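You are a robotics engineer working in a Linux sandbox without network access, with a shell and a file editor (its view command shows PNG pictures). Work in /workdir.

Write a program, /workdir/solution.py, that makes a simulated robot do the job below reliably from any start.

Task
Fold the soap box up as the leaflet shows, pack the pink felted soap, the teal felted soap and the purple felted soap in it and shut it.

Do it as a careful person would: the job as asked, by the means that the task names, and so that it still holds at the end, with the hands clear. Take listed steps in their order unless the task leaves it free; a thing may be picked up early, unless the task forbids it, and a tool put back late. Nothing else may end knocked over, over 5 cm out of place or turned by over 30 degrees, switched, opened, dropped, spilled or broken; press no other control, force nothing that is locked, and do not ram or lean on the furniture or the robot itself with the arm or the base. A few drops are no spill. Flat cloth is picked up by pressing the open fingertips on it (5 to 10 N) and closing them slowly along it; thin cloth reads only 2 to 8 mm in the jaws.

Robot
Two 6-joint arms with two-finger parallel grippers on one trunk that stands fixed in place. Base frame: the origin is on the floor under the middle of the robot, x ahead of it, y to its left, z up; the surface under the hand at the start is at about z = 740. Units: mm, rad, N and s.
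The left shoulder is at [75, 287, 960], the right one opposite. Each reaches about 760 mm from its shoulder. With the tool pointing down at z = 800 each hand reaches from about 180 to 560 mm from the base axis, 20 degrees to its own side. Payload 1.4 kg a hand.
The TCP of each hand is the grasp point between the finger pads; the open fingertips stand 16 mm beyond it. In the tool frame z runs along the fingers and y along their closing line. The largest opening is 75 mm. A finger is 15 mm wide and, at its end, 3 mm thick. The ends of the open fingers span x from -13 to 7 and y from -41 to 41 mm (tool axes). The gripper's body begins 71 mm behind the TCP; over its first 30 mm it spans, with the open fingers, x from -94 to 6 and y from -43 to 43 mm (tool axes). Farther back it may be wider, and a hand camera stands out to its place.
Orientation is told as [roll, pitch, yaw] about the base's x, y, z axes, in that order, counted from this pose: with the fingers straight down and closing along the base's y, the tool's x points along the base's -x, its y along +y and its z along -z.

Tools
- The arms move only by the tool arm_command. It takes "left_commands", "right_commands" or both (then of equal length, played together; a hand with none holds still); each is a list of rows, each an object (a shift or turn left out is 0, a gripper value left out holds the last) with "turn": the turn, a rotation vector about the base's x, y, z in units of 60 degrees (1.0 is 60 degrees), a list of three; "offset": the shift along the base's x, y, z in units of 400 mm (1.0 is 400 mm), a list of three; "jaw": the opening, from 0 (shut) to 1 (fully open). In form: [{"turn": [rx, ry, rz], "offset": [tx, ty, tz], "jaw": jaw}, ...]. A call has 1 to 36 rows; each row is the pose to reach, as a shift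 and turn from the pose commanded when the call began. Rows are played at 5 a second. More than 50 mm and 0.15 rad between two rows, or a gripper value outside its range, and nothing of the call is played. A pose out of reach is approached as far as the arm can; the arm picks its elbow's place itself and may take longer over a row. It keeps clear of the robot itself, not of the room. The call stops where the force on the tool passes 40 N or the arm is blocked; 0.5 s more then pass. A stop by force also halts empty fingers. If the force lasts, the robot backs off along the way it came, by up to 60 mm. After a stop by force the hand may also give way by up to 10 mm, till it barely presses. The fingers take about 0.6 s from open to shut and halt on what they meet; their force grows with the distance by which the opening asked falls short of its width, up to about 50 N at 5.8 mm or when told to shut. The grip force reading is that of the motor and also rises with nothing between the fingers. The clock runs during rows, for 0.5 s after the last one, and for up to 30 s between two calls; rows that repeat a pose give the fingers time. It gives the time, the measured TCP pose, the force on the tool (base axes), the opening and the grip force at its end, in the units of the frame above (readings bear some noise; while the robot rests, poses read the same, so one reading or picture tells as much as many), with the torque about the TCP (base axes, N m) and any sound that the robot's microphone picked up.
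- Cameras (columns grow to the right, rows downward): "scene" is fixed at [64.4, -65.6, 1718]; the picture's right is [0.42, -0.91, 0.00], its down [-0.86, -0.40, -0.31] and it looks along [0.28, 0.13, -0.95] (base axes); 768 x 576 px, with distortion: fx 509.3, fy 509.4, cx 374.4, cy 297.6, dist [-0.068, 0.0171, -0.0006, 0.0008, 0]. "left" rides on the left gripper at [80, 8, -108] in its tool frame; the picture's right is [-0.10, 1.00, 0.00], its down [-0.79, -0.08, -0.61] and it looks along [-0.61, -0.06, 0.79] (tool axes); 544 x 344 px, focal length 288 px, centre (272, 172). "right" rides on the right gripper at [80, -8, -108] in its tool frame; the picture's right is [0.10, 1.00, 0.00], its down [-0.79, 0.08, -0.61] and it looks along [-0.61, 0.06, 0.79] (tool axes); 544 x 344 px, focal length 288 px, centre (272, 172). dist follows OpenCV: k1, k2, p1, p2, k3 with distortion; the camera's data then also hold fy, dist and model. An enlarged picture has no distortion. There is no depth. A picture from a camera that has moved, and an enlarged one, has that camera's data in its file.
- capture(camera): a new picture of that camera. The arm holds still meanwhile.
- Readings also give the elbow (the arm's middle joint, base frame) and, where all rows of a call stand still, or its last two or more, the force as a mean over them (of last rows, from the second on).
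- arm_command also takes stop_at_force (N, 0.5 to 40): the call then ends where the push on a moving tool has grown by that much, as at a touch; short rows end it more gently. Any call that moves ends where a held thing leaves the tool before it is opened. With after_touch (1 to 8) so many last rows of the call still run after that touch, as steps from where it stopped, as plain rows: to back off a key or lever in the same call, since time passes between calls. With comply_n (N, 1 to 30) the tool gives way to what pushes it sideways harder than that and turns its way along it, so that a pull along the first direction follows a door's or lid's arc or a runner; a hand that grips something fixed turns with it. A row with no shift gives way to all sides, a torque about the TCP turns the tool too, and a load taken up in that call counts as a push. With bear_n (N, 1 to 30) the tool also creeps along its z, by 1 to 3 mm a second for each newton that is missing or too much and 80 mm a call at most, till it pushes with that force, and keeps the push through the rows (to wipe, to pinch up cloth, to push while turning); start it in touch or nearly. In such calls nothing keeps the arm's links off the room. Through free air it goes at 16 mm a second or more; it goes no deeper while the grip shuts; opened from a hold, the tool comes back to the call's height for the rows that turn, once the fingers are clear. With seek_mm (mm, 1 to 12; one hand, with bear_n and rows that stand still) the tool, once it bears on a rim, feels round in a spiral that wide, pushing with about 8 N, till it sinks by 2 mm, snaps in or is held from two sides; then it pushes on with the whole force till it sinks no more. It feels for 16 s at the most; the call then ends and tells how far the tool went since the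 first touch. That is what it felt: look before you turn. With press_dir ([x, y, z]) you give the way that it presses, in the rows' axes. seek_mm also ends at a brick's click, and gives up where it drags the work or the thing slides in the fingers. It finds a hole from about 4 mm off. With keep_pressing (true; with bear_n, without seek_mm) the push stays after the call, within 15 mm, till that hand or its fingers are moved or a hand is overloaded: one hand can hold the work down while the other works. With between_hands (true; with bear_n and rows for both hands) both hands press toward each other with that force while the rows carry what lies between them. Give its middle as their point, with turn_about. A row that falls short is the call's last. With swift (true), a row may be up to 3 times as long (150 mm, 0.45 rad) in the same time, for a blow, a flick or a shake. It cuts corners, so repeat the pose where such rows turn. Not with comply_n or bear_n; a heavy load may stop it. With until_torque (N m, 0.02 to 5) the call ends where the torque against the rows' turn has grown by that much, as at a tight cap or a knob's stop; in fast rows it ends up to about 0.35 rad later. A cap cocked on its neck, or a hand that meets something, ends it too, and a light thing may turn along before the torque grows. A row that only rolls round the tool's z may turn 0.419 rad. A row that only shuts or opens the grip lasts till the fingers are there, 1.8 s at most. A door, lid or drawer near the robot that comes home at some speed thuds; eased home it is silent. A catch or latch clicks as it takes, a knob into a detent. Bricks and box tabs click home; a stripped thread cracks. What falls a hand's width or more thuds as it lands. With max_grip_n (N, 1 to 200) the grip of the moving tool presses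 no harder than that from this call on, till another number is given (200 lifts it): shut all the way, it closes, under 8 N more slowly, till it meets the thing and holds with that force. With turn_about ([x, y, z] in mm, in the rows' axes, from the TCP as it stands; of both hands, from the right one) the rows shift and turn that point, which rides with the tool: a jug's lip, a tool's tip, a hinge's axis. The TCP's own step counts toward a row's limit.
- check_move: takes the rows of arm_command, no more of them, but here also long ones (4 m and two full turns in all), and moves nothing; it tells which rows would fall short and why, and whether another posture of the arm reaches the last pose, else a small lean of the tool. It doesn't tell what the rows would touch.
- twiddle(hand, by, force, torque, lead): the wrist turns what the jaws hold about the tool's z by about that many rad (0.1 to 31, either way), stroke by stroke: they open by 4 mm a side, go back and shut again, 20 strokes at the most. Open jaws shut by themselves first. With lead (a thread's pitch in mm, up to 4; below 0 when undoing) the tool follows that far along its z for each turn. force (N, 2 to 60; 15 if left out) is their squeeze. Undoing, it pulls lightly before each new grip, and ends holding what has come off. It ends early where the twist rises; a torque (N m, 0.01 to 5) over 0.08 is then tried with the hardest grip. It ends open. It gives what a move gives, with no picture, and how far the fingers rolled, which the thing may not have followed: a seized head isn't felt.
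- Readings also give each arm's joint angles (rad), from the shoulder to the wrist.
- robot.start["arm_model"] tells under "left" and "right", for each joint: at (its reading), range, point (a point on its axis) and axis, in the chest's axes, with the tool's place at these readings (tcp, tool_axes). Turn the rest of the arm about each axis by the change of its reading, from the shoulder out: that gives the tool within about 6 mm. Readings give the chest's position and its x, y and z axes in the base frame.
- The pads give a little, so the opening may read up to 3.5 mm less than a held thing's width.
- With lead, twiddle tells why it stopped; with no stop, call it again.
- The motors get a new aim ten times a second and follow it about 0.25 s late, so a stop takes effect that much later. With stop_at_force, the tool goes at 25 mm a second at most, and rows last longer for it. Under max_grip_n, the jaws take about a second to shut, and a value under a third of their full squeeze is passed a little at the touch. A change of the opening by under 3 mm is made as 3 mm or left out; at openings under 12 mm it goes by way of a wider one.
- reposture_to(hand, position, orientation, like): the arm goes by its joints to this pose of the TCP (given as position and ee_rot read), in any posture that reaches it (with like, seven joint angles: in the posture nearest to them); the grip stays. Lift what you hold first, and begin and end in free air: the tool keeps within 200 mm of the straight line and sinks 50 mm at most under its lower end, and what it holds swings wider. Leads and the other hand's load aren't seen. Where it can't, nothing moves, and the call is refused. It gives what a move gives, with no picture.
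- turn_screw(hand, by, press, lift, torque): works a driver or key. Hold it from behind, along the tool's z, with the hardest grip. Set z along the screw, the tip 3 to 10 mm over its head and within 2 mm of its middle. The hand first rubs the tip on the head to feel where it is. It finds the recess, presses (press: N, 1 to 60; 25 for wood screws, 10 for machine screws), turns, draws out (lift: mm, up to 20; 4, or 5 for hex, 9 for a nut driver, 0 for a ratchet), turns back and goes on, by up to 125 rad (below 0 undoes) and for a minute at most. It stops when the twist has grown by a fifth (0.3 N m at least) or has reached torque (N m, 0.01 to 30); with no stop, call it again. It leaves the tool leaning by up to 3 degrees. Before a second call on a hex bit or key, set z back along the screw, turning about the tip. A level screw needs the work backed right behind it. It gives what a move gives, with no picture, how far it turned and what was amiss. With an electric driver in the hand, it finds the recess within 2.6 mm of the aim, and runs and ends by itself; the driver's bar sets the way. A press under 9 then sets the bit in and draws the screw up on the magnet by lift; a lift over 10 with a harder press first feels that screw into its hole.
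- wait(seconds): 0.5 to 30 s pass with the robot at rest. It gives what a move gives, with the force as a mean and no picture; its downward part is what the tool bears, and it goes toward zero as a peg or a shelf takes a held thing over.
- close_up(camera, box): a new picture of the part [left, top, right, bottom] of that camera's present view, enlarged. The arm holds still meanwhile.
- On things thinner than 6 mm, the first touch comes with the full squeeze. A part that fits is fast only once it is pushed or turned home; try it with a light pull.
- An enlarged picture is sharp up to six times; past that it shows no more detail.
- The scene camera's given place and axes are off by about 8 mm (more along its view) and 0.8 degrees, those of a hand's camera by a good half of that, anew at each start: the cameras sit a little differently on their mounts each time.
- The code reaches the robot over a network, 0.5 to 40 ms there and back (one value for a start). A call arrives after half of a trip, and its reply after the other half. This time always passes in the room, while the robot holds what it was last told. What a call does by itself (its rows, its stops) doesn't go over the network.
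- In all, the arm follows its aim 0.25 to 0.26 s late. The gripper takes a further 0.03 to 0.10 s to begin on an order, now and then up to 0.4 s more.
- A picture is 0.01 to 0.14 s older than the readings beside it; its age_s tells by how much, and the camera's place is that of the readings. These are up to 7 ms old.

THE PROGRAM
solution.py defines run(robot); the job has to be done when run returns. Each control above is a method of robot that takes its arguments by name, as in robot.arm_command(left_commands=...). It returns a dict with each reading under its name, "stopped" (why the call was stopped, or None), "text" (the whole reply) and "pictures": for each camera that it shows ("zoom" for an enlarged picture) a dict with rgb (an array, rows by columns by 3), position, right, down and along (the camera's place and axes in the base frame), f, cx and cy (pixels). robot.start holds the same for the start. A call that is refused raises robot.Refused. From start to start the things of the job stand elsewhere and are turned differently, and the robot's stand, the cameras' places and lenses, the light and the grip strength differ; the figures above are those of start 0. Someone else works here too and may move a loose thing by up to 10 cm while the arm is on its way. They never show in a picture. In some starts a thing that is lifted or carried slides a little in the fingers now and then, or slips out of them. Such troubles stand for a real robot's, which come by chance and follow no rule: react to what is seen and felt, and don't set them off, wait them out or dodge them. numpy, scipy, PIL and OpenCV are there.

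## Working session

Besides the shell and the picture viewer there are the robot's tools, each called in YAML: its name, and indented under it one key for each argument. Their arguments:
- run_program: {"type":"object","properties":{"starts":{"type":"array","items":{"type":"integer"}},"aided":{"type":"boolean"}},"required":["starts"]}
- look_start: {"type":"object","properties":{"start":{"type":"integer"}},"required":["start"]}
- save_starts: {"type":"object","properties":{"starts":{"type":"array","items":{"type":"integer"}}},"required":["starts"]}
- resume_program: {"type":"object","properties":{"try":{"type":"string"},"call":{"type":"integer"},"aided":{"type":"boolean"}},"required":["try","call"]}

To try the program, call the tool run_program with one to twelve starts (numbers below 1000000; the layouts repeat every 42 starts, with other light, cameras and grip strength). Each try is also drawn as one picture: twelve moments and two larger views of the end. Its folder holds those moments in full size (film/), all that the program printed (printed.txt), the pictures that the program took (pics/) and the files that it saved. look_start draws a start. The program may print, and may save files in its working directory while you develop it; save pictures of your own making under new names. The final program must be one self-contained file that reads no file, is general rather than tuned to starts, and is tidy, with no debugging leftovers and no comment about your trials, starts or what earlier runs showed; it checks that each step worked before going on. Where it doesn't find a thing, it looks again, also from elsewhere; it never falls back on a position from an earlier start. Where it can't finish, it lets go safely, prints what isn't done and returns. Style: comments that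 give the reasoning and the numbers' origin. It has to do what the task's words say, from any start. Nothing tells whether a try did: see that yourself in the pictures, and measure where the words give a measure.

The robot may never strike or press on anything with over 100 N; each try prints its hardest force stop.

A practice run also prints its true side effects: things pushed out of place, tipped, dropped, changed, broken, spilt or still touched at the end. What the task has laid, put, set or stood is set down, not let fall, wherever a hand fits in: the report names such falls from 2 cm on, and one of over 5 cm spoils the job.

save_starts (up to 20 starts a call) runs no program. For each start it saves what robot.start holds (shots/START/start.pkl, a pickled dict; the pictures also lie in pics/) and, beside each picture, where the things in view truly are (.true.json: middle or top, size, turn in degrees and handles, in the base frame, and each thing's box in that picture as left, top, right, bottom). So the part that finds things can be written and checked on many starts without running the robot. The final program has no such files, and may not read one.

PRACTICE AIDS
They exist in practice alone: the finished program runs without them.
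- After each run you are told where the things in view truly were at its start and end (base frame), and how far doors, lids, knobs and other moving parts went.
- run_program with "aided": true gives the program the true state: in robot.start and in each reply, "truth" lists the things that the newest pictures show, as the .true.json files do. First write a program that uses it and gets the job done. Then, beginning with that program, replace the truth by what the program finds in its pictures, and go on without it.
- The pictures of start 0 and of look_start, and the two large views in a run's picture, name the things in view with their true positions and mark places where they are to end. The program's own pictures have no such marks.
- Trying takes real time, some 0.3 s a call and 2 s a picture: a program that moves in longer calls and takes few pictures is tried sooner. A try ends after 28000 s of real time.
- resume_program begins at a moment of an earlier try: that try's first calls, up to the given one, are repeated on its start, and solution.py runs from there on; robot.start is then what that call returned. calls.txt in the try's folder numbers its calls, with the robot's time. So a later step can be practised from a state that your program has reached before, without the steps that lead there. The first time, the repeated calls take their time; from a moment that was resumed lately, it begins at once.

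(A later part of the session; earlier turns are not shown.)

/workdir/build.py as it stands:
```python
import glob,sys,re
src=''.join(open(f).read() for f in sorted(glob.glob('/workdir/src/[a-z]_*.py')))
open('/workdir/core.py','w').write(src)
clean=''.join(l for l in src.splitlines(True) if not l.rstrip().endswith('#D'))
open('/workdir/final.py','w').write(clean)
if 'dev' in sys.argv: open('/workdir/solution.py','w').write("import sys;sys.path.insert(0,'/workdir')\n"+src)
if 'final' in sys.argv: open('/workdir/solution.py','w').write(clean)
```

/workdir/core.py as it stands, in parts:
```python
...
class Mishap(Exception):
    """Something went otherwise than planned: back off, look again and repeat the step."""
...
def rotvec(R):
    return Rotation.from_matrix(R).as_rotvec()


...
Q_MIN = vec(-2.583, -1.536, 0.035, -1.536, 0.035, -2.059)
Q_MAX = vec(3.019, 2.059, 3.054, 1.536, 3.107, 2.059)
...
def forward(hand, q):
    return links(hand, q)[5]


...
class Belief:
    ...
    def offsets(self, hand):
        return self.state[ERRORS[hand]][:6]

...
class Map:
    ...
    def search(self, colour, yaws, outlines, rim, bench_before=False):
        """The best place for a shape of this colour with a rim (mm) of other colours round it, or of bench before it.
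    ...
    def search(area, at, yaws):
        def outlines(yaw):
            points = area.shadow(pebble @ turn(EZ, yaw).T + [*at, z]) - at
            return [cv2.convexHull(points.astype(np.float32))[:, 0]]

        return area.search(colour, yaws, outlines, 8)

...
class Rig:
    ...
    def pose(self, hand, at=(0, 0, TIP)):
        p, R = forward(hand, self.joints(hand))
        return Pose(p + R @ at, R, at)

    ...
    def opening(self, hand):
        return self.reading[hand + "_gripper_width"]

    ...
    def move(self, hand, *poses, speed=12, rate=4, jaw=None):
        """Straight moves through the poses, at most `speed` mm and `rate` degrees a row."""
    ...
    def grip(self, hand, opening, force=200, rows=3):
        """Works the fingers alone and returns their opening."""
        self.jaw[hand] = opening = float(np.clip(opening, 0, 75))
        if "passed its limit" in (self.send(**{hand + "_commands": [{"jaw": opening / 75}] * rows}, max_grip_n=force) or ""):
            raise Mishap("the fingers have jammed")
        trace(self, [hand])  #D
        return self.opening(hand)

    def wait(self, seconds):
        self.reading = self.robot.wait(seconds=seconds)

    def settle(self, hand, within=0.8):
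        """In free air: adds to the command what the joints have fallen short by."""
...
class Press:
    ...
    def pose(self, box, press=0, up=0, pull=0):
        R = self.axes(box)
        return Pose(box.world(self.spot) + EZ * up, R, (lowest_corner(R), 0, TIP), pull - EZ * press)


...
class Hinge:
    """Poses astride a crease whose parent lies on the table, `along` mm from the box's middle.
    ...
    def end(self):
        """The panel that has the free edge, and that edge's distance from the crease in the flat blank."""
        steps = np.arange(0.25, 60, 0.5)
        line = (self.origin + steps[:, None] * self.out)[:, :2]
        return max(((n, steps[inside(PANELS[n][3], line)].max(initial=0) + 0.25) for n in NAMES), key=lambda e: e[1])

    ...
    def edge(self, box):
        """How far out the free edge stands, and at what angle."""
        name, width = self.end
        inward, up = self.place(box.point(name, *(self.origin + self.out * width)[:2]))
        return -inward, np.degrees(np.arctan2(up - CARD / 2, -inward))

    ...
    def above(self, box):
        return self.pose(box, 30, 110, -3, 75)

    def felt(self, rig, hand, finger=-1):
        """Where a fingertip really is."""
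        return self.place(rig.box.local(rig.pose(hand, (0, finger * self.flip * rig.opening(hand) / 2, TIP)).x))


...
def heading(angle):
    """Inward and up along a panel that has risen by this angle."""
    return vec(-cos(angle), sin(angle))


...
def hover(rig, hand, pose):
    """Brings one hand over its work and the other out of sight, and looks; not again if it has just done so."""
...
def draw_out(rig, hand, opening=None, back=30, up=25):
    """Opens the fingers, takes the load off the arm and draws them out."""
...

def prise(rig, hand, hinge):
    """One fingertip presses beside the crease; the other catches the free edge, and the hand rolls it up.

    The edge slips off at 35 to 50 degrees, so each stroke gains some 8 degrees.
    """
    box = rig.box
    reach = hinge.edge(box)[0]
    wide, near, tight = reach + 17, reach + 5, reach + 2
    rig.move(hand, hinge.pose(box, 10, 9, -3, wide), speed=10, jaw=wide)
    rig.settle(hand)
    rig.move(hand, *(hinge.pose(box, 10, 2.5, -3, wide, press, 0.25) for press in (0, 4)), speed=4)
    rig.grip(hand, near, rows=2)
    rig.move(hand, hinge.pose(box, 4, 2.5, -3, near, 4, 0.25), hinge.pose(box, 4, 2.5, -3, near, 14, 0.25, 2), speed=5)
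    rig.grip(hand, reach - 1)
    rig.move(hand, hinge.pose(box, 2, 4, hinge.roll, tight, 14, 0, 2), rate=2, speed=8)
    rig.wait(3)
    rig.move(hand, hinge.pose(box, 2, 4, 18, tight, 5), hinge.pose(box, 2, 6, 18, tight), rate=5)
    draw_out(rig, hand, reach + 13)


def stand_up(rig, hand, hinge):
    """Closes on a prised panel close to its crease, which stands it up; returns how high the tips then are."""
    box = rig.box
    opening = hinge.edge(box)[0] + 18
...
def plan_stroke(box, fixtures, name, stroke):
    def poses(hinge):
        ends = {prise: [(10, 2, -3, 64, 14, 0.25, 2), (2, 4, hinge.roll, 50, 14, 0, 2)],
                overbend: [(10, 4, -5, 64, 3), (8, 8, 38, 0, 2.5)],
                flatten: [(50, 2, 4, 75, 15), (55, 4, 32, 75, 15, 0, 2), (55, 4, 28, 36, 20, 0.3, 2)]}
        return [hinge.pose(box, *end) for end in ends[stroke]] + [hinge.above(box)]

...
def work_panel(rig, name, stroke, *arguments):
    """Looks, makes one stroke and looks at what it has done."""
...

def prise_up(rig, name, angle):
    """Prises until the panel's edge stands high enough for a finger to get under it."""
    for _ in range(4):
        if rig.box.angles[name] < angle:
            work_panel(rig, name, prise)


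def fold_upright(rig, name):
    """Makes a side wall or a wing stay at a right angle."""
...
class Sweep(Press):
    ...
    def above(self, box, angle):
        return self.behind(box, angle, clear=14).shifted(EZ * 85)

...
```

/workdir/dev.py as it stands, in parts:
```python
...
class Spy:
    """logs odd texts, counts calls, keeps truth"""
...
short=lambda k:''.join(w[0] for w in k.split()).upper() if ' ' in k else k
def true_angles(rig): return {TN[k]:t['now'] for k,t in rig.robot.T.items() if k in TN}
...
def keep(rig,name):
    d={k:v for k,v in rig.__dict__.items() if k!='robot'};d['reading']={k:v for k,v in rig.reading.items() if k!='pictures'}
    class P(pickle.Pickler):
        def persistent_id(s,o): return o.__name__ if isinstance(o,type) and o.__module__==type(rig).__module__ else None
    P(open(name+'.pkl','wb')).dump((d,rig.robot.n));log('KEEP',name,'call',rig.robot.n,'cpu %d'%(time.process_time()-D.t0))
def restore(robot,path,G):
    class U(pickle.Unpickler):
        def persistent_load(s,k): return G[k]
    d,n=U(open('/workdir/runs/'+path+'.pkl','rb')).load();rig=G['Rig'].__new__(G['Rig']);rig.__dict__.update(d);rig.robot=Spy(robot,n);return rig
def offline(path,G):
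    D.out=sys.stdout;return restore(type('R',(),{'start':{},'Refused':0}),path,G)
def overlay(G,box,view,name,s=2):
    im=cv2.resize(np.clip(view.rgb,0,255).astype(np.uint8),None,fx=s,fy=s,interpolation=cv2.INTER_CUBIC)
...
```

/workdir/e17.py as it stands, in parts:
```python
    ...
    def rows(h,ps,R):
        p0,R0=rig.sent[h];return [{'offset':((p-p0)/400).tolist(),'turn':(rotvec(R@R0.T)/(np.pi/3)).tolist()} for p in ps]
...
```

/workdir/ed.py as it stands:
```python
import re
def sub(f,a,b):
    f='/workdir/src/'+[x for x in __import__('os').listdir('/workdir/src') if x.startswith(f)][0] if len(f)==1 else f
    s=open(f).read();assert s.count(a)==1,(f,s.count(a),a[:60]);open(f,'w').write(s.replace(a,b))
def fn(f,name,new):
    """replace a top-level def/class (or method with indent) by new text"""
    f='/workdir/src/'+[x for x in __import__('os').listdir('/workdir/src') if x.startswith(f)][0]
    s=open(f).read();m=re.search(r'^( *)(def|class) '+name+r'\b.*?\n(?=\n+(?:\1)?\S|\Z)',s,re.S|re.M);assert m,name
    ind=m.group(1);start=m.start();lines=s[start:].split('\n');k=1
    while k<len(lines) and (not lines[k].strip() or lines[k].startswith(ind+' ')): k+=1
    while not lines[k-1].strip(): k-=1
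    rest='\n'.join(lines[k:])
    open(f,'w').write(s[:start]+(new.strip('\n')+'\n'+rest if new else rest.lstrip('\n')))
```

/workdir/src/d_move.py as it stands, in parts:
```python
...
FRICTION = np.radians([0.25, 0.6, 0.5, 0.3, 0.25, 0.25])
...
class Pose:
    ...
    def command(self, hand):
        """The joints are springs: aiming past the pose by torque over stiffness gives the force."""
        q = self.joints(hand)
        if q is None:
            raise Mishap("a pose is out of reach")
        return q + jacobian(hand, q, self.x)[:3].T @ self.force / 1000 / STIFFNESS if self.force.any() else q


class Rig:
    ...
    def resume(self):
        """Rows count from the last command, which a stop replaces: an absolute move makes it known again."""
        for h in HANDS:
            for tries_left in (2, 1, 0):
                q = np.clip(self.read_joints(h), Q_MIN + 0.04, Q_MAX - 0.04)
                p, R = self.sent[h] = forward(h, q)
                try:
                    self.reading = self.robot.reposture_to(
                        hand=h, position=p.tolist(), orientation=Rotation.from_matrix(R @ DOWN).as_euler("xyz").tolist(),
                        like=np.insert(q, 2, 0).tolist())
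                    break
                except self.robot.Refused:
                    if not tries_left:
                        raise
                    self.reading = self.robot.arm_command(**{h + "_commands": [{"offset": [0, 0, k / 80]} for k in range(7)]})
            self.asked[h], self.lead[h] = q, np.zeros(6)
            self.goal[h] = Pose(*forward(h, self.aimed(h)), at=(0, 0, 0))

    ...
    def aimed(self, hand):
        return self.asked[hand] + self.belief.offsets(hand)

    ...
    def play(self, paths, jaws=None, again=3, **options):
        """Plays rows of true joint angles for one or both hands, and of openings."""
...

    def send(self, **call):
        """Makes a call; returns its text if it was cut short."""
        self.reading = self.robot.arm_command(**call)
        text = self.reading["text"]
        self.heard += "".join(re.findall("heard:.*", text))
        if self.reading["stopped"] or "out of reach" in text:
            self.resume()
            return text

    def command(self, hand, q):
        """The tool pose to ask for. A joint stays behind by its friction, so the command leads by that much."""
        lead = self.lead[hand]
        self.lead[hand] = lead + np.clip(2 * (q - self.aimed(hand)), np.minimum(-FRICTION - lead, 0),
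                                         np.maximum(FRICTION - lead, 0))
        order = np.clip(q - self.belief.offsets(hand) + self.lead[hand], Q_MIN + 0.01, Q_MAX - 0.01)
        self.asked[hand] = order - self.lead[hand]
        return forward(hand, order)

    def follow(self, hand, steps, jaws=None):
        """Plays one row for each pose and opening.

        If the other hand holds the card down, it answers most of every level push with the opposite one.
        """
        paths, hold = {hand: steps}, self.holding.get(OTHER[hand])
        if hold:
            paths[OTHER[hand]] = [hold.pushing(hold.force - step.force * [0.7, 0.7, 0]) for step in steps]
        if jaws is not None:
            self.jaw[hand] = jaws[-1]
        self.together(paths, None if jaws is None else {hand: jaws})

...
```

```bash
cd /workdir && cat > tmp/e.py <<'E'
from ed import *
fn('d','play','''    def play(self, paths, jaws=None, again=3):
        """Plays true joint angles for one or both hands, and openings: a row for each, or more if it is far."""
        jaws, rows, self.fresh = jaws or {}, [], None
        origin = dict(self.sent)
        for i, ends in enumerate(zip(*paths.values())):
            last, count = dict(self.sent), 1
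            for h, q in zip(paths, ends):
                self.command(h, q)
                # A row may be 50 mm and 0.15 rad long.
                fine = [forward(h, q) for q in np.linspace(last[h], self.sent[h], 5)]
                for (p0, R0), (p1, R1) in zip(fine, fine[1:]):
                    size = max(np.linalg.norm(p1 - p0) / 42, np.linalg.norm(rotvec(R1 @ R0.T)) / 0.125)
                    count = max(count, int(4 * size) + 1)
            rows += [(i, {h: last[h] + (self.sent[h] - last[h]) * (k + 1) / count for h in paths}) for k in range(count)]
        for first in range(0, len(rows), 36):
            call = {h + "_commands": [] for h in paths}
            for h in paths:
                p0, R0 = forward(h, rows[first - 1][1][h] if first else origin[h])
                for i, joints in rows[first:first + 36]:
                    p, R = forward(h, joints[h])
                    row = {"offset": ((p - p0) / 400).tolist(), "turn": (rotvec(R @ R0.T) / (np.pi / 3)).tolist()}
                    call[h + "_commands"].append(row | ({"jaw": float(np.clip(jaws[h][i] / 75, 0, 1))} if h in jaws else {}))
            trouble = self.send(**call)
            if trouble:
                # A panel that turns between the fingers counts as a thing that has left them: go on from there.
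                slip = re.search(r"row (\\d+).*left the tool", trouble)
                if not (slip and again):
                    raise Mishap("a move was cut short")
                i = rows[min(first + int(slip.group(1)), len(rows)) - 1][0]
                return self.play({h: paths[h][i:] for h in paths}, {h: jaws[h][i:] for h in jaws}, again - 1)
''')
fn('d','send','''    def send(self, **call):
        """Makes a call; returns its text if it was cut short."""
        try:
            self.reading = self.robot.arm_command(**call)
        except self.robot.Refused:
            self.resume()
            raise
        text = self.reading["text"]
        self.heard += "".join(re.findall("heard:.*", text))
        if self.reading["stopped"] or "out of reach" in text:
            self.resume()
            return text
''')
s=open('src/d_move.py').read()
a=s.index('    def command(self, hand, q):');b=s.index('    def follow(')
s=s[:a]+'''    def command(self, hand, q):
        """Notes the joint angles to send. A joint stays behind by its friction, so they lead by that much."""
        lead = self.lead[hand]
        self.lead[hand] = lead + np.clip(2 * (q - self.aimed(hand)), np.minimum(-FRICTION - lead, 0),
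                                         np.maximum(FRICTION - lead, 0))
        self.sent[hand] = np.clip(q - self.belief.offsets(hand) + self.lead[hand], Q_MIN + 0.01, Q_MAX - 0.01)
        self.asked[hand] = self.sent[hand] - self.lead[hand]

'''+s[b:]
s=s.replace("p, R = self.sent[h] = forward(h, q)\n","p, R = forward(h, q)\n").replace("self.asked[h], self.lead[h] = q, np.zeros(6)","self.sent[h], self.asked[h], self.lead[h] = q, q, np.zeros(6)")
open('src/d_move.py','w').write(s)
sub('dev.py',"rig.robot=Spy(robot,n);return rig","rig.robot=Spy(robot,n)\n    for h in rig.sent:\n        if isinstance(rig.sent[h],tuple): rig.sent[h]=rig.asked[h]+rig.lead[h]\n    return rig")
E
PYTHONPATH=. python3 tmp/e.py; grep -n "\.sent\|play(" src/*.py | cut -c1-140; python3 build.py dev
```

```text
src/d_move.py:111:        self.sent, self.asked, self.lead, self.goal = {}, {}, {}, {}
src/d_move.py:153:            self.sent[h], self.asked[h], self.lead[h] = q, q, np.zeros(6)
src/d_move.py:214:    def play(self, paths, jaws=None, again=3):
src/d_move.py:217:        origin = dict(self.sent)
src/d_move.py:219:            last, count = dict(self.sent), 1
src/d_move.py:223:                fine = [forward(h, q) for q in np.linspace(last[h], self.sent[h], 5)]
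src/d_move.py:227:            rows += [(i, {h: last[h] + (self.sent[h] - last[h]) * (k + 1) / count for h in paths}) for k in range(count)]
src/d_move.py:243:                return self.play({h: paths[h][i:] for h in paths}, {h: jaws[h][i:] for h in jaws}, again - 1)
src/d_move.py:263:        self.sent[hand] = np.clip(q - self.belief.offsets(hand) + self.lead[hand], Q_MIN + 0.01, Q_MAX - 0.01)
src/d_move.py:264:        self.asked[hand] = self.sent[hand] - self.lead[hand]
src/d_move.py:279:        self.play({h: [step.command(h) for step in steps] for h, steps in paths.items()}, jaws)
src/d_move.py:312:            self.play({hand: [self.aimed(hand)]})
src/d_move.py:381:        self.play({hand: path}, jaws)
```

resume_program:
  try: "079_start18"
  call: 147
  aided: true

```text
start 18: the program ran to its end; ended at 305 s after 51 calls; force stops 0; side effects: none; picture: runs/082_start18/film.png
truly, at the start (base frame, mm): soap box middle [376.0, 223.0, 741.0], turned 6.0 degrees; pink felted soap middle [392.0, -99.0, 755.0], turned -94.0 degrees; soap box inside top [376.0, 225.0, 743.0], turned 6.0 degrees; teal felted soap middle [477.0, -104.0, 755.0], turned -94.0 degrees; purple felted soap middle [562.0, -109.0, 755.0], turned -94.0 degrees; soap box left side middle [266.0, 212.0, 741.0], turned to 0.0 degrees (shut 90.0, open 0.0); soap box left back ear middle [255.0, 321.0, 741.0], turned to 0.0 degrees (shut 90.0, open 0.0); soap box back wall middle [365.0, 333.0, 741.0], turned to -0.0 degrees (shut 90.0, open 0.0); soap box front wall middle [387.0, 113.0, 741.0], turned to -0.0 degrees (shut 90.0, open 0.0); soap box left front ear middle [278.0, 100.0, 741.0], turned to -0.0 degrees (shut 90.0, open 0.0); soap box wall top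 middle [390.0, 87.0, 741.0], turned to -0.0 degrees (shut 90.0, open 0.0); soap box right side middle [486.0, 234.0, 741.0], turned to 0.0 degrees (shut 90.0, open 0.0); soap box inner wall middle [393.0, 60.0, 741.0], turned to 0.0 degrees (shut 90.0, open 0.0); soap box right back ear middle [474.0, 343.0, 741.0], turned to 0.0 degrees (shut 90.0, open 0.0); leaflet middle [601.0, 267.0, 888.0], turned -90.0 degrees; soap box right front ear middle [497.0, 122.0, 741.0], turned to -0.0 degrees (shut 90.0, open 0.0)
truly, at the end (base frame, mm): soap box middle [361.0, 188.0, 742.0], turned -8.0 degrees; pink felted soap middle [392.0, -99.0, 755.0], turned -94.0 degrees; soap box inside top [362.0, 190.0, 743.0], turned -8.0 degrees; teal felted soap middle [477.0, -104.0, 755.0], turned -94.0 degrees; purple felted soap middle [562.0, -109.0, 755.0], turned -94.0 degrees; soap box right front ear middle [456.0, 62.0, 742.0], turned to 0.4 degrees (shut 90.0, open 0.0); soap box right side middle [471.0, 174.0, 742.0], turned to 0.0 degrees (shut 90.0, open 0.0); soap box front wall middle [347.0, 79.0, 742.0], turned to 0.0 degrees (shut 90.0, open 0.0); soap box wall top middle [343.0, 52.0, 742.0], turned to -0.0 degrees (shut 90.0, open 0.0); soap box inner wall middle [340.0, 26.0, 742.0], turned to -0.0 degrees (shut 90.0, open 0.0); soap box right back ear middle [485.0, 283.0, 742.0], turned to 0.0 degrees (shut 90.0, open 0.0); soap box left front ear middle [257.0, 89.0, 765.0], turned to -0.6 degrees (shut 90.0, open 0.0); soap box left side middle [272.0, 200.0, 765.0], turned to 80.6 degrees (shut 90.0, open 0.0); leaflet middle [601.0, 267.0, 888.0], turned -90.0 degrees; soap tray middle [477.0, -104.0, 746.0], turned -94.0 degrees; soap box right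 lid wing middle [489.0, 392.0, 742.0], turned to 0.1 degrees (shut 90.0, open 0.0)
truly, parts that move: soap box left side turns from 90 (shut) to 0 (open) degrees: 0 at the start, 0 to 89.5 on the way, 80.6 at the end; soap box left back ear turns from 90 (shut) to 0 (open) degrees: 0 at the start, -0.6 to 0 on the way, -0.6 at the end; soap box back wall turns from 90 (shut) to 0 (open) degrees: -0 at the start, -0.2 to 0.1 on the way, -0 at the end; soap box front wall turns from 90 (shut) to 0 (open) degrees: -0 at the start, -0 to 0.1 on the way, 0 at the end; soap box left front ear turns from 90 (shut) to 0 (open) degrees: -0 at the start, -0.7 to -0 on the way, -0.6 at the end; soap box wall top turns from 90 (shut) to 0 (open) degrees: -0 at the start, -0 to -0 on the way, -0 at the end; soap box right side turns from 90 (shut) to 0 (open) degrees: 0 at the start, 0 to 10.5 on the way, 0 at the end; soap box inner wall turns from 90 (shut) to 0 (open) degrees: 0 at the start, 0 to 0 on the way, -0 at the end
```

```bash
cd /workdir && tail -14 runs/082_start18/log.txt | cut -c1-120; grep -E "prise2|module" runs/082_start18/trace.txt | cut -c1-150
```

```text
153   seen 387 180 -4   0.95 | (396 184 -2) 
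167   seen 356 184 -9 near=81  0.98 | (362 188 -7) 
plan far 19.5 left {'along': -60, 'flip': 1, 'lean': 7, 'roll': 35}
171   seen 358 183 -9   0.96 | (362 188 -7) 
KEEP low call 176 cpu 2
178 down [5.9 4.4] [-57.1   2.1] 63.0 0N 0.3 (362 188 -7) 
181 press [3.4 5.6] [-48.9   3.3] 52.3 2N 0.3 (363 188 -7) 
183 grip [-0.7  5.7] [-47.7   3.8] 47.0 6N 0.2 (362 188 -7) 
185 roll0.1 [-0.3  5.5] [-47.3   6.5] 47.0 5N 0.3 (362 188 -7) far=4
187 roll0.2 [-1.   6.2] [-47.6  10.3] 46.8 4N 4.0 (362 188 -7) far=8
189 roll0.3 [-0.4  5.9] [-46.7  13. ] 46.8 4N 7.7 (362 188 -7) far=10
191 roll0.5 [-1.   7.1] [-45.3  18.6] 45.8 0N 10.5 (362 188 -7) far=-0
193 roll0.7 [-0.   7.1] [-41.7  25.7] 45.6 0N -0.0 (362 188 -7) 
195 roll1.0 [0.  7.6] [-37.2  33.6] 45.4 0N 0.0 (362 188 -7) 
172 prise2     l goal  76.5 -60.0   9.0 off   1.0  -1.5   0.6 turn  -0.2  -0.5   0.2 F   0.0   0.0   0.0 push  -0.1   0.2  -0.2 jaw 64/63.0 0N |6|
177 prise2     l goal  92.5 -60.0   1.7 off   3.6  -1.9   1.4 turn  -0.5  -0.9  -0.1 F   0.0   0.0  -4.0 push  -0.3   0.2  -4.4 jaw 64/63.0 0N |9|
179 prise2     l goal  92.5 -60.0   1.7 off   0.6  -1.2   1.8 turn  -0.6  -0.1   0.1 F   0.0   0.0  -4.0 push   0.0   0.2  -4.6 jaw 52/52.3 1N |7|
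180 prise2     l goal  95.5 -60.0   1.8 off   0.7  -4.2   2.4 turn  -0.7  -0.5  -0.2 F  -2.0  -0.0 -14.0 push  -1.7   0.6 -15.0 jaw 52/52.3 2N |16|
182 prise2     l goal  95.5 -60.0   1.8 off   2.1  -4.8   2.7 turn  -0.8  -0.7  -0.2 F  -2.0  -0.0 -14.0 push  -1.8   0.7 -15.0 jaw 46/47.0 6N |17|
184 prise2     l goal  84.0 -60.0   2.6 off   1.7  -4.4   2.2 turn  -1.2  -0.4  -0.2 F  -2.0  -0.0 -14.0 push  -1.8   0.5 -14.9 jaw 46/47.0 5N |15|
186 prise2     l goal  84.1 -60.0   2.7 off   2.4  -5.9   2.7 turn  -1.6  -0.4  -0.4 F  -2.0  -0.0 -14.0 push  -1.7   0.7 -15.2 jaw 46/46.8 4N |14|
188 prise2     l goal  84.1 -60.0   2.9 off   1.7  -4.9   2.2 turn  -1.5  -0.3  -0.4 F  -2.0  -0.0 -14.0 push  -1.7   0.5 -15.0 jaw 46/46.8 4N |15|
190 prise2     l goal  84.2 -60.0   3.1 off   1.9  -5.9   2.9 turn  -1.9  -0.5  -0.5 F  -2.0  -0.0 -14.0 push  -1.3   0.6 -15.5 jaw 46/45.8 0N |14|
192 prise2     l goal  84.3 -60.0   3.5 off   0.9  -5.6   2.3 turn  -1.6  -0.5  -0.4 F  -2.0  -0.0 -14.0 push  -1.1   0.7 -15.5 jaw 46/45.6 0N |13|
194 prise2     l goal  84.5 -60.0   4.0 off   0.9  -6.3   2.1 turn  -1.5   0.1  -0.4 F  -2.0  -0.0 -14.0 push  -0.8   0.8 -15.5 jaw 46/45.4 0N |14|
196 prise2     l goal  84.5 -60.0   6.0 off   1.6  -0.8   1.6 turn   0.0  -0.4  -0.1 F   0.0   0.0   0.0 push   0.0   0.1  -0.5 jaw 46/46.2 0N |4|
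```

```bash
cd /workdir && cat > x1.py <<'E'
def prise2(rig, hand, hinge, d=16, press=18, grip=8, top=42):
    box = rig.box
    reach = hinge.edge(box)[0];width=hinge.end[1]
    wide = reach + d + 7
    rig.move(hand, hinge.pose(box, d, 9, -3, wide), speed=10, jaw=wide)
    rig.settle(hand)
    def T(tag): 
        rig.robot.capture(camera=hand);log(f'{tag} {hinge.felt(rig, hand)} {hinge.felt(rig, hand, 1)} {rig.opening(hand):.1f} {rig.reading[hand+"_gripper_force"]:.0f}N {true_angles(rig).get(hinge.name)}')
    rig.move(hand, *(hinge.pose(box, d, 2.5, -3, wide, f, 0.15) for f in (0, 4, press)), speed=4);T('down')
    rig.grip(hand, 0, grip, rows=8);T('grip')
    def at(a):
        x=width*heading(a)-[d,2.7]
        return hinge.pose(box, d, 2.5+a/30, np.degrees(np.arctan2(x[1],-x[0])), np.linalg.norm(x), press, 0, 2)
    for a in np.linspace(0,top,7)[1:]:
        rig.move(hand, at(a), rate=1.5, speed=8);T('roll%d'%a)
    rig.wait(3);T('wait')
    rig.grip(hand, wide)
    rig.move(hand, hinge.pose(box, d, 4, 18, wide, 5), hinge.pose(box, d, 6, 18, wide), rate=5)
    draw_out(rig, hand);T('end')
prise2(rig,'left',Hinge('far',-60,1,7))
E
echo '{"resume":"082/low","step":99,"last":0,"code":"x1.py"}' > cfg.json
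```

```text
(no output)
```

resume_program:
  try: "082_start18"
  call: 176
  aided: true

```text
start 18: the program ran to its end; ended at 318 s after 27 calls; force stops 0; side effects: none; picture: runs/083_start18/film.png
truly, at the start (base frame, mm): soap box middle [376.0, 223.0, 741.0], turned 6.0 degrees; pink felted soap middle [392.0, -99.0, 755.0], turned -94.0 degrees; soap box inside top [376.0, 225.0, 743.0], turned 6.0 degrees; teal felted soap middle [477.0, -104.0, 755.0], turned -94.0 degrees; purple felted soap middle [562.0, -109.0, 755.0], turned -94.0 degrees; soap box left side middle [266.0, 212.0, 741.0], turned to 0.0 degrees (shut 90.0, open 0.0); soap box left back ear middle [255.0, 321.0, 741.0], turned to 0.0 degrees (shut 90.0, open 0.0); soap box back wall middle [365.0, 333.0, 741.0], turned to -0.0 degrees (shut 90.0, open 0.0); soap box front wall middle [387.0, 113.0, 741.0], turned to -0.0 degrees (shut 90.0, open 0.0); soap box left front ear middle [278.0, 100.0, 741.0], turned to -0.0 degrees (shut 90.0, open 0.0); soap box wall top middle [390.0, 87.0, 741.0], turned to -0.0 degrees (shut 90.0, open 0.0); soap box right side middle [486.0, 234.0, 741.0], turned to 0.0 degrees (shut 90.0, open 0.0); soap box inner wall middle [393.0, 60.0, 741.0], turned to 0.0 degrees (shut 90.0, open 0.0); soap box right back ear middle [474.0, 343.0, 741.0], turned to 0.0 degrees (shut 90.0, open 0.0); leaflet middle [601.0, 267.0, 888.0], turned -90.0 degrees; soap box right front ear middle [497.0, 122.0, 741.0], turned to -0.0 degrees (shut 90.0, open 0.0)
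truly, at the end (base frame, mm): soap box middle [362.0, 187.0, 742.0], turned -7.0 degrees; pink felted soap middle [392.0, -99.0, 755.0], turned -94.0 degrees; soap box inside top [362.0, 189.0, 743.0], turned -7.0 degrees; teal felted soap middle [477.0, -104.0, 755.0], turned -94.0 degrees; purple felted soap middle [562.0, -109.0, 755.0], turned -94.0 degrees; soap box right front ear middle [456.0, 62.0, 742.0], turned to 0.4 degrees (shut 90.0, open 0.0); soap box right side middle [471.0, 173.0, 742.0], turned to 0.7 degrees (shut 90.0, open 0.0); soap box front wall middle [348.0, 78.0, 742.0], turned to 0.1 degrees (shut 90.0, open 0.0); soap box wall top middle [344.0, 51.0, 742.0], turned to -0.0 degrees (shut 90.0, open 0.0); soap box inner wall middle [341.0, 25.0, 742.0], turned to -0.0 degrees (shut 90.0, open 0.0); soap box right back ear middle [485.0, 282.0, 742.0], turned to 0.0 degrees (shut 90.0, open 0.0); soap box left front ear middle [257.0, 87.0, 765.0], turned to -0.6 degrees (shut 90.0, open 0.0); soap box left side middle [272.0, 199.0, 765.0], turned to 80.6 degrees (shut 90.0, open 0.0); leaflet middle [601.0, 267.0, 888.0], turned -90.0 degrees; soap tray middle [477.0, -104.0, 746.0], turned -94.0 degrees; soap box right lid wing middle [489.0, 391.0, 742.0], turned to 0.1 degrees (shut 90.0, open 0.0)
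truly, parts that move: soap box left side turns from 90 (shut) to 0 (open) degrees: 0 at the start, 0 to 89.5 on the way, 80.6 at the end; soap box left back ear turns from 90 (shut) to 0 (open) degrees: 0 at the start, -0.6 to 0 on the way, -0.6 at the end; soap box back wall turns from 90 (shut) to 0 (open) degrees: -0 at the start, -0.2 to 0.1 on the way, -0 at the end; soap box front wall turns from 90 (shut) to 0 (open) degrees: -0 at the start, -0 to 0.1 on the way, 0.1 at the end; soap box left front ear turns from 90 (shut) to 0 (open) degrees: -0 at the start, -0.7 to -0 on the way, -0.6 at the end; soap box wall top turns from 90 (shut) to 0 (open) degrees: -0 at the start, -0 to -0 on the way, -0 at the end; soap box right side turns from 90 (shut) to 0 (open) degrees: 0 at the start, 0 to 14 on the way, 0.7 at the end; soap box inner wall turns from 90 (shut) to 0 (open) degrees: 0 at the start, 0 to 0 on the way, -0 at the end
```

```bash
cd /workdir && cat runs/083_start18/log.txt | cut -c1-160
```

```text
down [15.   5.6] [-54.6   3. ] 69.7 0N 0.3
grip [8.  5.7] [-50.    3.6] 58.0 10N 0.3
roll7 [7.7 5.7] [-50.    9.8] 57.8 8N 7.9
roll14 [6.9 6.4] [-49.6  15.7] 57.3 7N 14.0
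roll21 [6.7 6.6] [-33.8  16.4] 41.6 0N 0.7
roll28 [5.8 6.1] [-13.8  12.1] 20.6 0N 0.7
roll35 [4.1 6.7] [4.1 6.7] 0.0 36N 0.7
roll42 [4.4 6.9] [4.4 6.9] 0.0 36N 0.7
wait [4.4 6.9] [4.4 6.9] 0.0 36N 0.7
end [26.8 60.6] [-39.7  81.9] 69.9 0N 0.7
```

```bash
cd /workdir && cat > x1.py <<'E'
def prise2(rig, hand, hinge, press=22, shove=4, share=0.3):
    box = rig.box
    reach = hinge.edge(box)[0];width=hinge.end[1]
    wide = reach + 22
    rig.move(hand, hinge.pose(box, 15, 9, -3, wide), speed=10, jaw=wide)
    rig.settle(hand)
    def T(tag): 
        rig.robot.capture(camera=hand);log(f'{tag} {hinge.felt(rig, hand)} {hinge.felt(rig, hand, 1)} {rig.opening(hand):.1f} {rig.reading[hand+"_gripper_force"]:.0f}N {true_angles(rig).get(hinge.name)}')
    rig.move(hand, *(hinge.pose(box, 15, 2.5, -3, wide, f, share) for f in (0, 4)), speed=4)
    near=reach+11
    rig.grip(hand, near, rows=2)
    rig.move(hand, hinge.pose(box, 9.5, 2.5, -3, near, 4, share), hinge.pose(box, 9.5, 2.5, -3, near, press, share, shove), speed=5);T('down')
    rig.grip(hand, reach+4);T('grip')
    for roll,jaw in ((4,4),(9,1),(15,1),(22,-2),(29,-2),(35,-2)):
        rig.move(hand, hinge.pose(box, 3+jaw/2, 2.5+roll/25, roll, reach+jaw+2, press, 0, shove), rate=1.5, speed=8,jaw=reach+jaw);T('roll%d'%roll)
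    rig.wait(3);T('wait')
    rig.move(hand, hinge.pose(box, 2, 4, 18, reach, 5), hinge.pose(box, 2, 6, 18, reach), rate=5)
    draw_out(rig, hand,reach+13);T('end')
prise2(rig,'left',Hinge('far',-60,1,7))
E
```

```text
(no output)
```

resume_program:
  try: "082_start18"
  call: 176
  aided: true

```text
start 18: the program ran to its end; ended at 316 s after 29 calls; force stops 0; side effects: none; picture: runs/084_start18/film.png
truly, at the start (base frame, mm): soap box middle [376.0, 223.0, 741.0], turned 6.0 degrees; pink felted soap middle [392.0, -99.0, 755.0], turned -94.0 degrees; soap box inside top [376.0, 225.0, 743.0], turned 6.0 degrees; teal felted soap middle [477.0, -104.0, 755.0], turned -94.0 degrees; purple felted soap middle [562.0, -109.0, 755.0], turned -94.0 degrees; soap box left side middle [266.0, 212.0, 741.0], turned to 0.0 degrees (shut 90.0, open 0.0); soap box left back ear middle [255.0, 321.0, 741.0], turned to 0.0 degrees (shut 90.0, open 0.0); soap box back wall middle [365.0, 333.0, 741.0], turned to -0.0 degrees (shut 90.0, open 0.0); soap box front wall middle [387.0, 113.0, 741.0], turned to -0.0 degrees (shut 90.0, open 0.0); soap box left front ear middle [278.0, 100.0, 741.0], turned to -0.0 degrees (shut 90.0, open 0.0); soap box wall top middle [390.0, 87.0, 741.0], turned to -0.0 degrees (shut 90.0, open 0.0); soap box right side middle [486.0, 234.0, 741.0], turned to 0.0 degrees (shut 90.0, open 0.0); soap box inner wall middle [393.0, 60.0, 741.0], turned to 0.0 degrees (shut 90.0, open 0.0); soap box right back ear middle [474.0, 343.0, 741.0], turned to 0.0 degrees (shut 90.0, open 0.0); leaflet middle [601.0, 267.0, 888.0], turned -90.0 degrees; soap box right front ear middle [497.0, 122.0, 741.0], turned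 to -0.0 degrees (shut 90.0, open 0.0)
truly, at the end (base frame, mm): soap box middle [361.0, 188.0, 742.0], turned -7.0 degrees; pink felted soap middle [392.0, -99.0, 755.0], turned -94.0 degrees; soap box inside top [361.0, 190.0, 743.0], turned -7.0 degrees; teal felted soap middle [477.0, -104.0, 755.0], turned -94.0 degrees; purple felted soap middle [562.0, -109.0, 755.0], turned -94.0 degrees; soap box right front ear middle [454.0, 63.0, 749.0], turned to 0.4 degrees (shut 90.0, open 0.0); soap box right side middle [469.0, 174.0, 749.0], turned to 17.6 degrees (shut 90.0, open 0.0); soap box front wall middle [347.0, 79.0, 742.0], turned to 0.0 degrees (shut 90.0, open 0.0); soap box wall top middle [343.0, 52.0, 742.0], turned to -0.0 degrees (shut 90.0, open 0.0); soap box inner wall middle [340.0, 26.0, 742.0], turned to -0.0 degrees (shut 90.0, open 0.0); soap box right back ear middle [483.0, 283.0, 749.0], turned to 0.0 degrees (shut 90.0, open 0.0); soap box left front ear middle [257.0, 89.0, 765.0], turned to -0.6 degrees (shut 90.0, open 0.0); soap box left side middle [271.0, 200.0, 765.0], turned to 80.6 degrees (shut 90.0, open 0.0); leaflet middle [601.0, 267.0, 888.0], turned -90.0 degrees; soap tray middle [477.0, -104.0, 746.0], turned -94.0 degrees; soap box right lid wing middle [489.0, 392.0, 742.0], turned to 0.1 degrees (shut 90.0, open 0.0)
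truly, parts that move: soap box left side turns from 90 (shut) to 0 (open) degrees: 0 at the start, 0 to 80.8 on the way, 80.6 at the end; soap box left back ear turns from 90 (shut) to 0 (open) degrees: 0 at the start, 0 to 0 on the way, 0 at the end; soap box back wall turns from 90 (shut) to 0 (open) degrees: -0 at the start, -0 to -0 on the way, 0 at the end; soap box front wall turns from 90 (shut) to 0 (open) degrees: -0 at the start, -0 to 0.1 on the way, 0 at the end; soap box left front ear turns from 90 (shut) to 0 (open) degrees: -0 at the start, -0.7 to -0 on the way, -0.6 at the end; soap box wall top turns from 90 (shut) to 0 (open) degrees: -0 at the start, -0 to -0 on the way, -0 at the end; soap box right side turns from 90 (shut) to 0 (open) degrees: 0 at the start, 0 to 38.1 on the way, 17.6 at the end; soap box inner wall turns from 90 (shut) to 0 (open) degrees: 0 at the start, 0 to 0 on the way, -0 at the end
```

```bash
cd /workdir && cat runs/084_start18/log.txt | cut -c1-160
```

```text
down [8.5 4.6] [-49.3   2.3] 57.8 0N 0.3
grip [5.9 4.4] [-47.2   2.4] 53.1 14N 0.4
roll4 [5.  5.5] [-47.8   9.1] 52.9 13N 7.5
roll9 [2.9 5.9] [-46.7  13.5] 50.2 12N 11.9
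roll15 [3.  6.2] [-45.1  19. ] 49.8 10N 18.5
roll22 [0.1 6.6] [-43.7  24. ] 47.2 9N 24.9
roll29 [0.5 6.4] [-40.7  28.6] 46.8 6N 31.9
roll35 [0.5 7.4] [-37.7  33.7] 46.4 5N 38.1
wait [0.5 7.4] [-37.7  33.7] 46.4 4N 38.1
end [14.6 58.8] [-42.   77.3] 59.6 0N 17.6
```

```bash
cd /workdir && sed -n '12,24p' runs/079_start11/log.txt | cut -c1-120; grep -E "stand_up|bend|pinch" runs/079_start11/trace.txt | head -9| cut -c1-150;  echo; grep -E "stand_up|bend|pinch" runs/079_start18/trace.txt | head -7| cut -c1-150
```

```text
KEEP s0 call 22 cpu 2
STEP 1 the near side wall
plan the near 36.0 left {'along': 60, 'flip': -1, 'lean': 7, 'roll': 27}
25   seen 553 81 27   0.96 | (545 94 29) 
42   seen 553 82 27 near=2  0.97 | (547 95 29) near=2
plan the near 33.4 left {'along': 60, 'flip': -1, 'lean': 7, 'roll': 27}
59   seen 554 82 27 near=4  0.96 | (548 95 29) 
plan the near 31.9 left {'along': 60, 'flip': -1, 'lean': 7, 'roll': 27}
76   seen 555 82 27 near=5  0.96 | (548 95 29) near=4
plan the near 30.7 left {'along': 60, 'flip': -1, 'lean': 7, 'roll': 27}
93   seen 556 82 27 near=14  0.97 | (549 96 28) near=14
plan the near 21.1 left {'along': 30, 'flip': -1, 'lean': 28, 'roll': 35}
96   seen 557 83 27   0.95 | (549 96 28) 
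97 stand_up   l goal -76.5  30.0   9.0 off  -0.5   2.3  -2.9 turn   0.5   0.3   0.3 F   0.0   0.0   0.0 push  -0.3   0.2   1.0 jaw 64/62.6 0N |1|
102 stand_up   l goal -77.5  30.0   4.0 off  -2.3   2.4   2.3 turn   0.5   0.7  -0.1 F   0.0   0.0  -2.0 push   1.1  -1.2  -4.4 jaw 64/62.6 0N |6|
103 stand_up   l goal -82.4  30.0   8.9 off  -4.2  -9.5  10.1 turn  -1.4   0.2  -0.8 F   0.0   0.0  -2.0 push   1.7  -0.5  -5.7 jaw 12/14.9 25N |8|
104 pinch      l goal -82.4  30.0   8.9 off   6.7 -12.8  24.3 turn  -2.8  -1.4  -0.1 F   0.0   0.0  -2.0 push   1.9  -2.7 -10.5 jaw 0/7.0 31N |14|

60 stand_up   l goal -76.5   0.0   9.0 off  -2.9   2.4  -3.0 turn   0.2   0.8  -0.1 F   0.0   0.0   0.0 push  -0.9   0.5   4.1 jaw 60/60.3 0N |2|
65 stand_up   l goal -77.5  -0.0   4.0 off  -3.2   1.5   1.4 turn   0.4   0.7  -0.1 F   0.0   0.0  -2.0 push   2.0  -1.7  -8.4 jaw 60/60.3 0N |11|
66 stand_up   l goal -82.3  -0.0   8.8 off   2.7  -2.0   1.4 turn  -0.3  -0.3  -0.3 F   0.0   0.0  -2.0 push  -0.1   0.2  -2.6 jaw 12/13.2 6N |1|
67 pinch      l goal -82.3  -0.0   8.8 off   7.5  -1.4   1.8 turn  -0.1  -1.1   0.1 F   0.0   0.0  -2.0 push  -0.7   0.1  -1.8 jaw 0/2.1 57N |3|
68 bend       l goal -79.2  -0.0   8.0 off   2.3  -1.2   1.5 turn  -0.3  -0.7   0.3 F   0.0   0.0  -2.5 push  -0.6  -0.0  -3.4 jaw 0/2.1 58N |8|
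70 bend       l goal -85.1  -0.0  10.1 off   2.6  -0.1   0.3 turn  -0.1  -0.5  -0.2 F   0.0   0.0  -1.0 push  -0.3  -0.0  -0.9 jaw 0/2.1 57N |4|
88 pinch      l goal -86.5  -0.0  25.0 off   3.6   0.2   0.3 turn   0.2  -0.4  -0.1 F   0.0   0.0   0.0 push  -0.4  -0.1   0.2 jaw 0/2.1 57N |1|
```

```bash
cd /workdir && cat > tmp/e.py <<'E'
from ed import *
fn('f','prise','''def prise(rig, hand, hinge):
    """One fingertip presses beside the crease; the other grips the free edge, and the hand rolls it up.

    Only friction lifts the edge, so the grip has to stay near 12 N: as much as the inner tip holds
    under a press of 22 N. The jaws drag that tip toward the crease as the rising edge comes nearer.
    """
    box = rig.box
    reach = hinge.edge(box)[0]
    wide, near = reach + 22, reach + 11
    rig.move(hand, hinge.pose(box, 15, 9, -3, wide), speed=10, jaw=wide)
    rig.settle(hand)
    rig.move(hand, *(hinge.pose(box, 15, 2.5, -3, wide, press, 0.3) for press in (0, 4)), speed=4)
    rig.grip(hand, near, rows=2)
    rig.move(hand, hinge.pose(box, 9.5, 2.5, -3, near, 4, 0.3), hinge.pose(box, 9.5, 2.5, -3, near, 22, 0.3, 4), speed=5)
    rig.grip(hand, reach + 4)
    rolls = np.arange(-1.5, hinge.roll + 0.1, 1.25)
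    spare = np.select([rolls < 7, rolls < 20], [4, 0.9], -2.2)
    rig.follow(hand, [hinge.pose(box, 3 + s / 2, 2.5 + roll / 25, roll, reach + s + 2, 22, 0, 4)
                      for roll, s in zip(rolls, spare)], reach + spare)
    rig.wait(4)
    rig.move(hand, hinge.pose(box, 2, 4, 18, reach, 5), hinge.pose(box, 2, 6, 18, reach), rate=5)
    draw_out(rig, hand, reach + 13)
''')
fn('f','prise_up','''def prise_up(rig, name, angle):
    """Prises until the panel's edge stands high enough for a finger to get under it."""
    for _ in range(4):
        if rig.box.angles[name] < angle:
            work_panel(rig, name, prise)
    if rig.box.angles[name] < angle - 3:
        raise Mishap("the " + name + " panel does not come off the table")
''')
sub('f',"[(10, 2, -3, 64, 14, 0.25, 2), (2, 4, hinge.roll, 50, 14, 0, 2)]","[(10, 2, -3, 64, 22, 0.3, 4), (2, 4, hinge.roll, 50, 22, 0, 4)]")
E
PYTHONPATH=. python3 tmp/e.py; python3 build.py dev
cat > x1.py <<'E'
def flatten2(rig, hand, hinge, roll=32, press=24, shove=4):
    box = rig.box
    def T(tag): 
        rig.robot.capture(camera=hand);log(f'{tag} {hinge.felt(rig, hand)} {hinge.felt(rig, hand, 1)} {rig.opening(hand):.1f} {rig.reading[hand+"_gripper_force"]:.0f}N {true_angles(rig).get(hinge.name)} {rig.robot.T["soap box"]["centre"]} |{np.linalg.norm(rig.reading[hand+"_contact_force"]):.0f}|')
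    inward = min(hinge.end[1] + 8, 65 - hinge.edge(box)[0])
    rig.move(hand, hinge.pose(box, inward, hinge.end[1] + 15, 4, 75), hinge.pose(box, inward, 9, 4, 75), speed=10)
    rig.settle(hand)
    keep(rig,'low')
    rig.move(hand, *(hinge.pose(box, inward, 2.5, 4, 75, f) for f in (0, 4, press)), speed=4);T('down')
    at=lambda w,f=1: hinge.pose(box, inward, 4, roll, w, press*f, 0, shove*f*np.interp(w,[40,75],[1,0.2]))
    rig.move(hand, at(75), rate=3);T('rolled')
    for a,b in ((75,56),(56,44),(44,35),(35,29),(29,23)):
        jaws = np.r_[np.linspace(a, b, int((a - b) / 2.99) + 1), b]
        rig.follow(hand, [at(w) for w in jaws[1:]], jaws[:-1]);T(b)
    rig.wait(8);T('wait')
    jaws = np.linspace(b, 75, 10)
    rig.follow(hand, [at(w, 0.6) for w in jaws[1:]], jaws[:-1]);T('open')
    rig.move(hand, hinge.pose(box, inward, 5, 15, 75), jaw=75)
    draw_out(rig, hand);T('end')
h=Hinge('near',0,1,0)
hover(rig,'left',h.above(rig.box))
flatten2(rig,'left',h)
E
echo '{"resume":"079/s1","step":99,"last":0,"code":"x1.py"}' > cfg.json
```

```text
(no output)
```

resume_program:
  try: "079_start18"
  call: 147
  aided: true

```text
start 18: the program ran to its end; ended at 281 s after 26 calls; force stops 0; side effects: none; picture: runs/085_start18/film.png
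truly, at the start (base frame, mm): soap box middle [376.0, 223.0, 741.0], turned 6.0 degrees; pink felted soap middle [392.0, -99.0, 755.0], turned -94.0 degrees; soap box inside top [376.0, 225.0, 743.0], turned 6.0 degrees; teal felted soap middle [477.0, -104.0, 755.0], turned -94.0 degrees; purple felted soap middle [562.0, -109.0, 755.0], turned -94.0 degrees; soap box left side middle [266.0, 212.0, 741.0], turned to 0.0 degrees (shut 90.0, open 0.0); soap box left back ear middle [255.0, 321.0, 741.0], turned to 0.0 degrees (shut 90.0, open 0.0); soap box back wall middle [365.0, 333.0, 741.0], turned to -0.0 degrees (shut 90.0, open 0.0); soap box front wall middle [387.0, 113.0, 741.0], turned to -0.0 degrees (shut 90.0, open 0.0); soap box left front ear middle [278.0, 100.0, 741.0], turned to -0.0 degrees (shut 90.0, open 0.0); soap box wall top middle [390.0, 87.0, 741.0], turned to -0.0 degrees (shut 90.0, open 0.0); soap box right side middle [486.0, 234.0, 741.0], turned to 0.0 degrees (shut 90.0, open 0.0); soap box inner wall middle [393.0, 60.0, 741.0], turned to 0.0 degrees (shut 90.0, open 0.0); soap box right back ear middle [474.0, 343.0, 741.0], turned to 0.0 degrees (shut 90.0, open 0.0); leaflet middle [601.0, 267.0, 888.0], turned -90.0 degrees; soap box right front ear middle [497.0, 122.0, 741.0], turned to -0.0 degrees (shut 90.0, open 0.0)
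truly, at the end (base frame, mm): soap box middle [398.0, 184.0, 742.0], turned -2.0 degrees; pink felted soap middle [392.0, -99.0, 755.0], turned -94.0 degrees; soap box inside top [398.0, 186.0, 743.0], turned -2.0 degrees; teal felted soap middle [477.0, -104.0, 755.0], turned -94.0 degrees; purple felted soap middle [562.0, -109.0, 755.0], turned -94.0 degrees; soap box left side middle [311.0, 188.0, 765.0], turned to 89.2 degrees (shut 90.0, open 0.0); soap box left front ear middle [296.0, 78.0, 765.0], turned to -20.1 degrees (shut 90.0, open 0.0); soap box left back ear middle [307.0, 296.0, 765.0], turned to -20.1 degrees (shut 90.0, open 0.0); soap box front wall middle [393.0, 74.0, 742.0], turned to 0.1 degrees (shut 90.0, open 0.0); soap box back wall middle [403.0, 294.0, 742.0], turned to 0.0 degrees (shut 90.0, open 0.0); soap box wall top middle [392.0, 47.0, 742.0], turned to -0.0 degrees (shut 90.0, open 0.0); soap box inner wall middle [391.0, 21.0, 742.0], turned to -0.0 degrees (shut 90.0, open 0.0); soap box right side middle [508.0, 179.0, 742.0], turned to 0.3 degrees (shut 90.0, open 0.0); soap box right front ear middle [503.0, 67.0, 742.0], turned to 0.4 degrees (shut 90.0, open 0.0); soap box right back ear middle [513.0, 289.0, 742.0], turned to 0.0 degrees (shut 90.0, open 0.0); soap box left lid wing middle [307.0, 407.0, 742.0], turned to 0.0 degrees (shut 90.0, open 0.0)
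truly, parts that move: soap box left side turns from 90 (shut) to 0 (open) degrees: 0 at the start, 0 to 150 on the way, 89.2 at the end; soap box left back ear turns from 90 (shut) to 0 (open) degrees: 0 at the start, -42.3 to 0 on the way, -20.1 at the end; soap box back wall turns from 90 (shut) to 0 (open) degrees: -0 at the start, -0 to 0.1 on the way, 0 at the end; soap box front wall turns from 90 (shut) to 0 (open) degrees: -0 at the start, -0 to 0.1 on the way, 0.1 at the end; soap box left front ear turns from 90 (shut) to 0 (open) degrees: -0 at the start, -42.4 to -0 on the way, -20.1 at the end; soap box wall top turns from 90 (shut) to 0 (open) degrees: -0 at the start, -0 to -0 on the way, -0 at the end; soap box right side turns from 90 (shut) to 0 (open) degrees: 0 at the start, 0 to 0.3 on the way, 0.3 at the end; soap box inner wall turns from 90 (shut) to 0 (open) degrees: 0 at the start, 0 to 0 on the way, -0 at the end
```

```bash
cd /workdir && cat runs/085_start18/log.txt | cut -c1-160
```

```text
KEEP low call 152 cpu 0
down [49.4  1.2] [-24.6   7.8] 74.3 0N 80.7 [396.0, 184.0, 741.0] |24|
rolled [51.4  6.7] [-10.4  46.5] 73.5 0N 81.2 [396.0, 184.0, 741.0] |26|
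56 [49.9  6.8] [ 1.9 38.4] 57.5 0N 103.3 [397.0, 184.0, 741.0] |27|
44 [49.2  7.6] [11.  32.9] 45.8 0N 117.7 [397.0, 184.0, 741.0] |26|
35 [48.5  7.4] [19.8 26.4] 34.4 0N 136.1 [397.0, 184.0, 741.0] |27|
29 [46.7  7.2] [22.4 23.7] 29.4 4N 142.4 [397.0, 184.0, 741.0] |26|
23 [44.1  8.9] [24.5 22.6] 23.9 8N 146.8 [398.0, 184.0, 741.0] |26|
wait [44.7  7.8] [25.7 21. ] 23.1 2N 150.0 [398.0, 184.0, 741.0] |25|
open [45.7  6.1] [-12.   43.8] 68.9 0N 89.3 [398.0, 184.0, 741.0] |13|
end [61.6 59.9] [-10.4  80.1] 74.8 0N 89.2 [398.0, 184.0, 742.0] |3|
```

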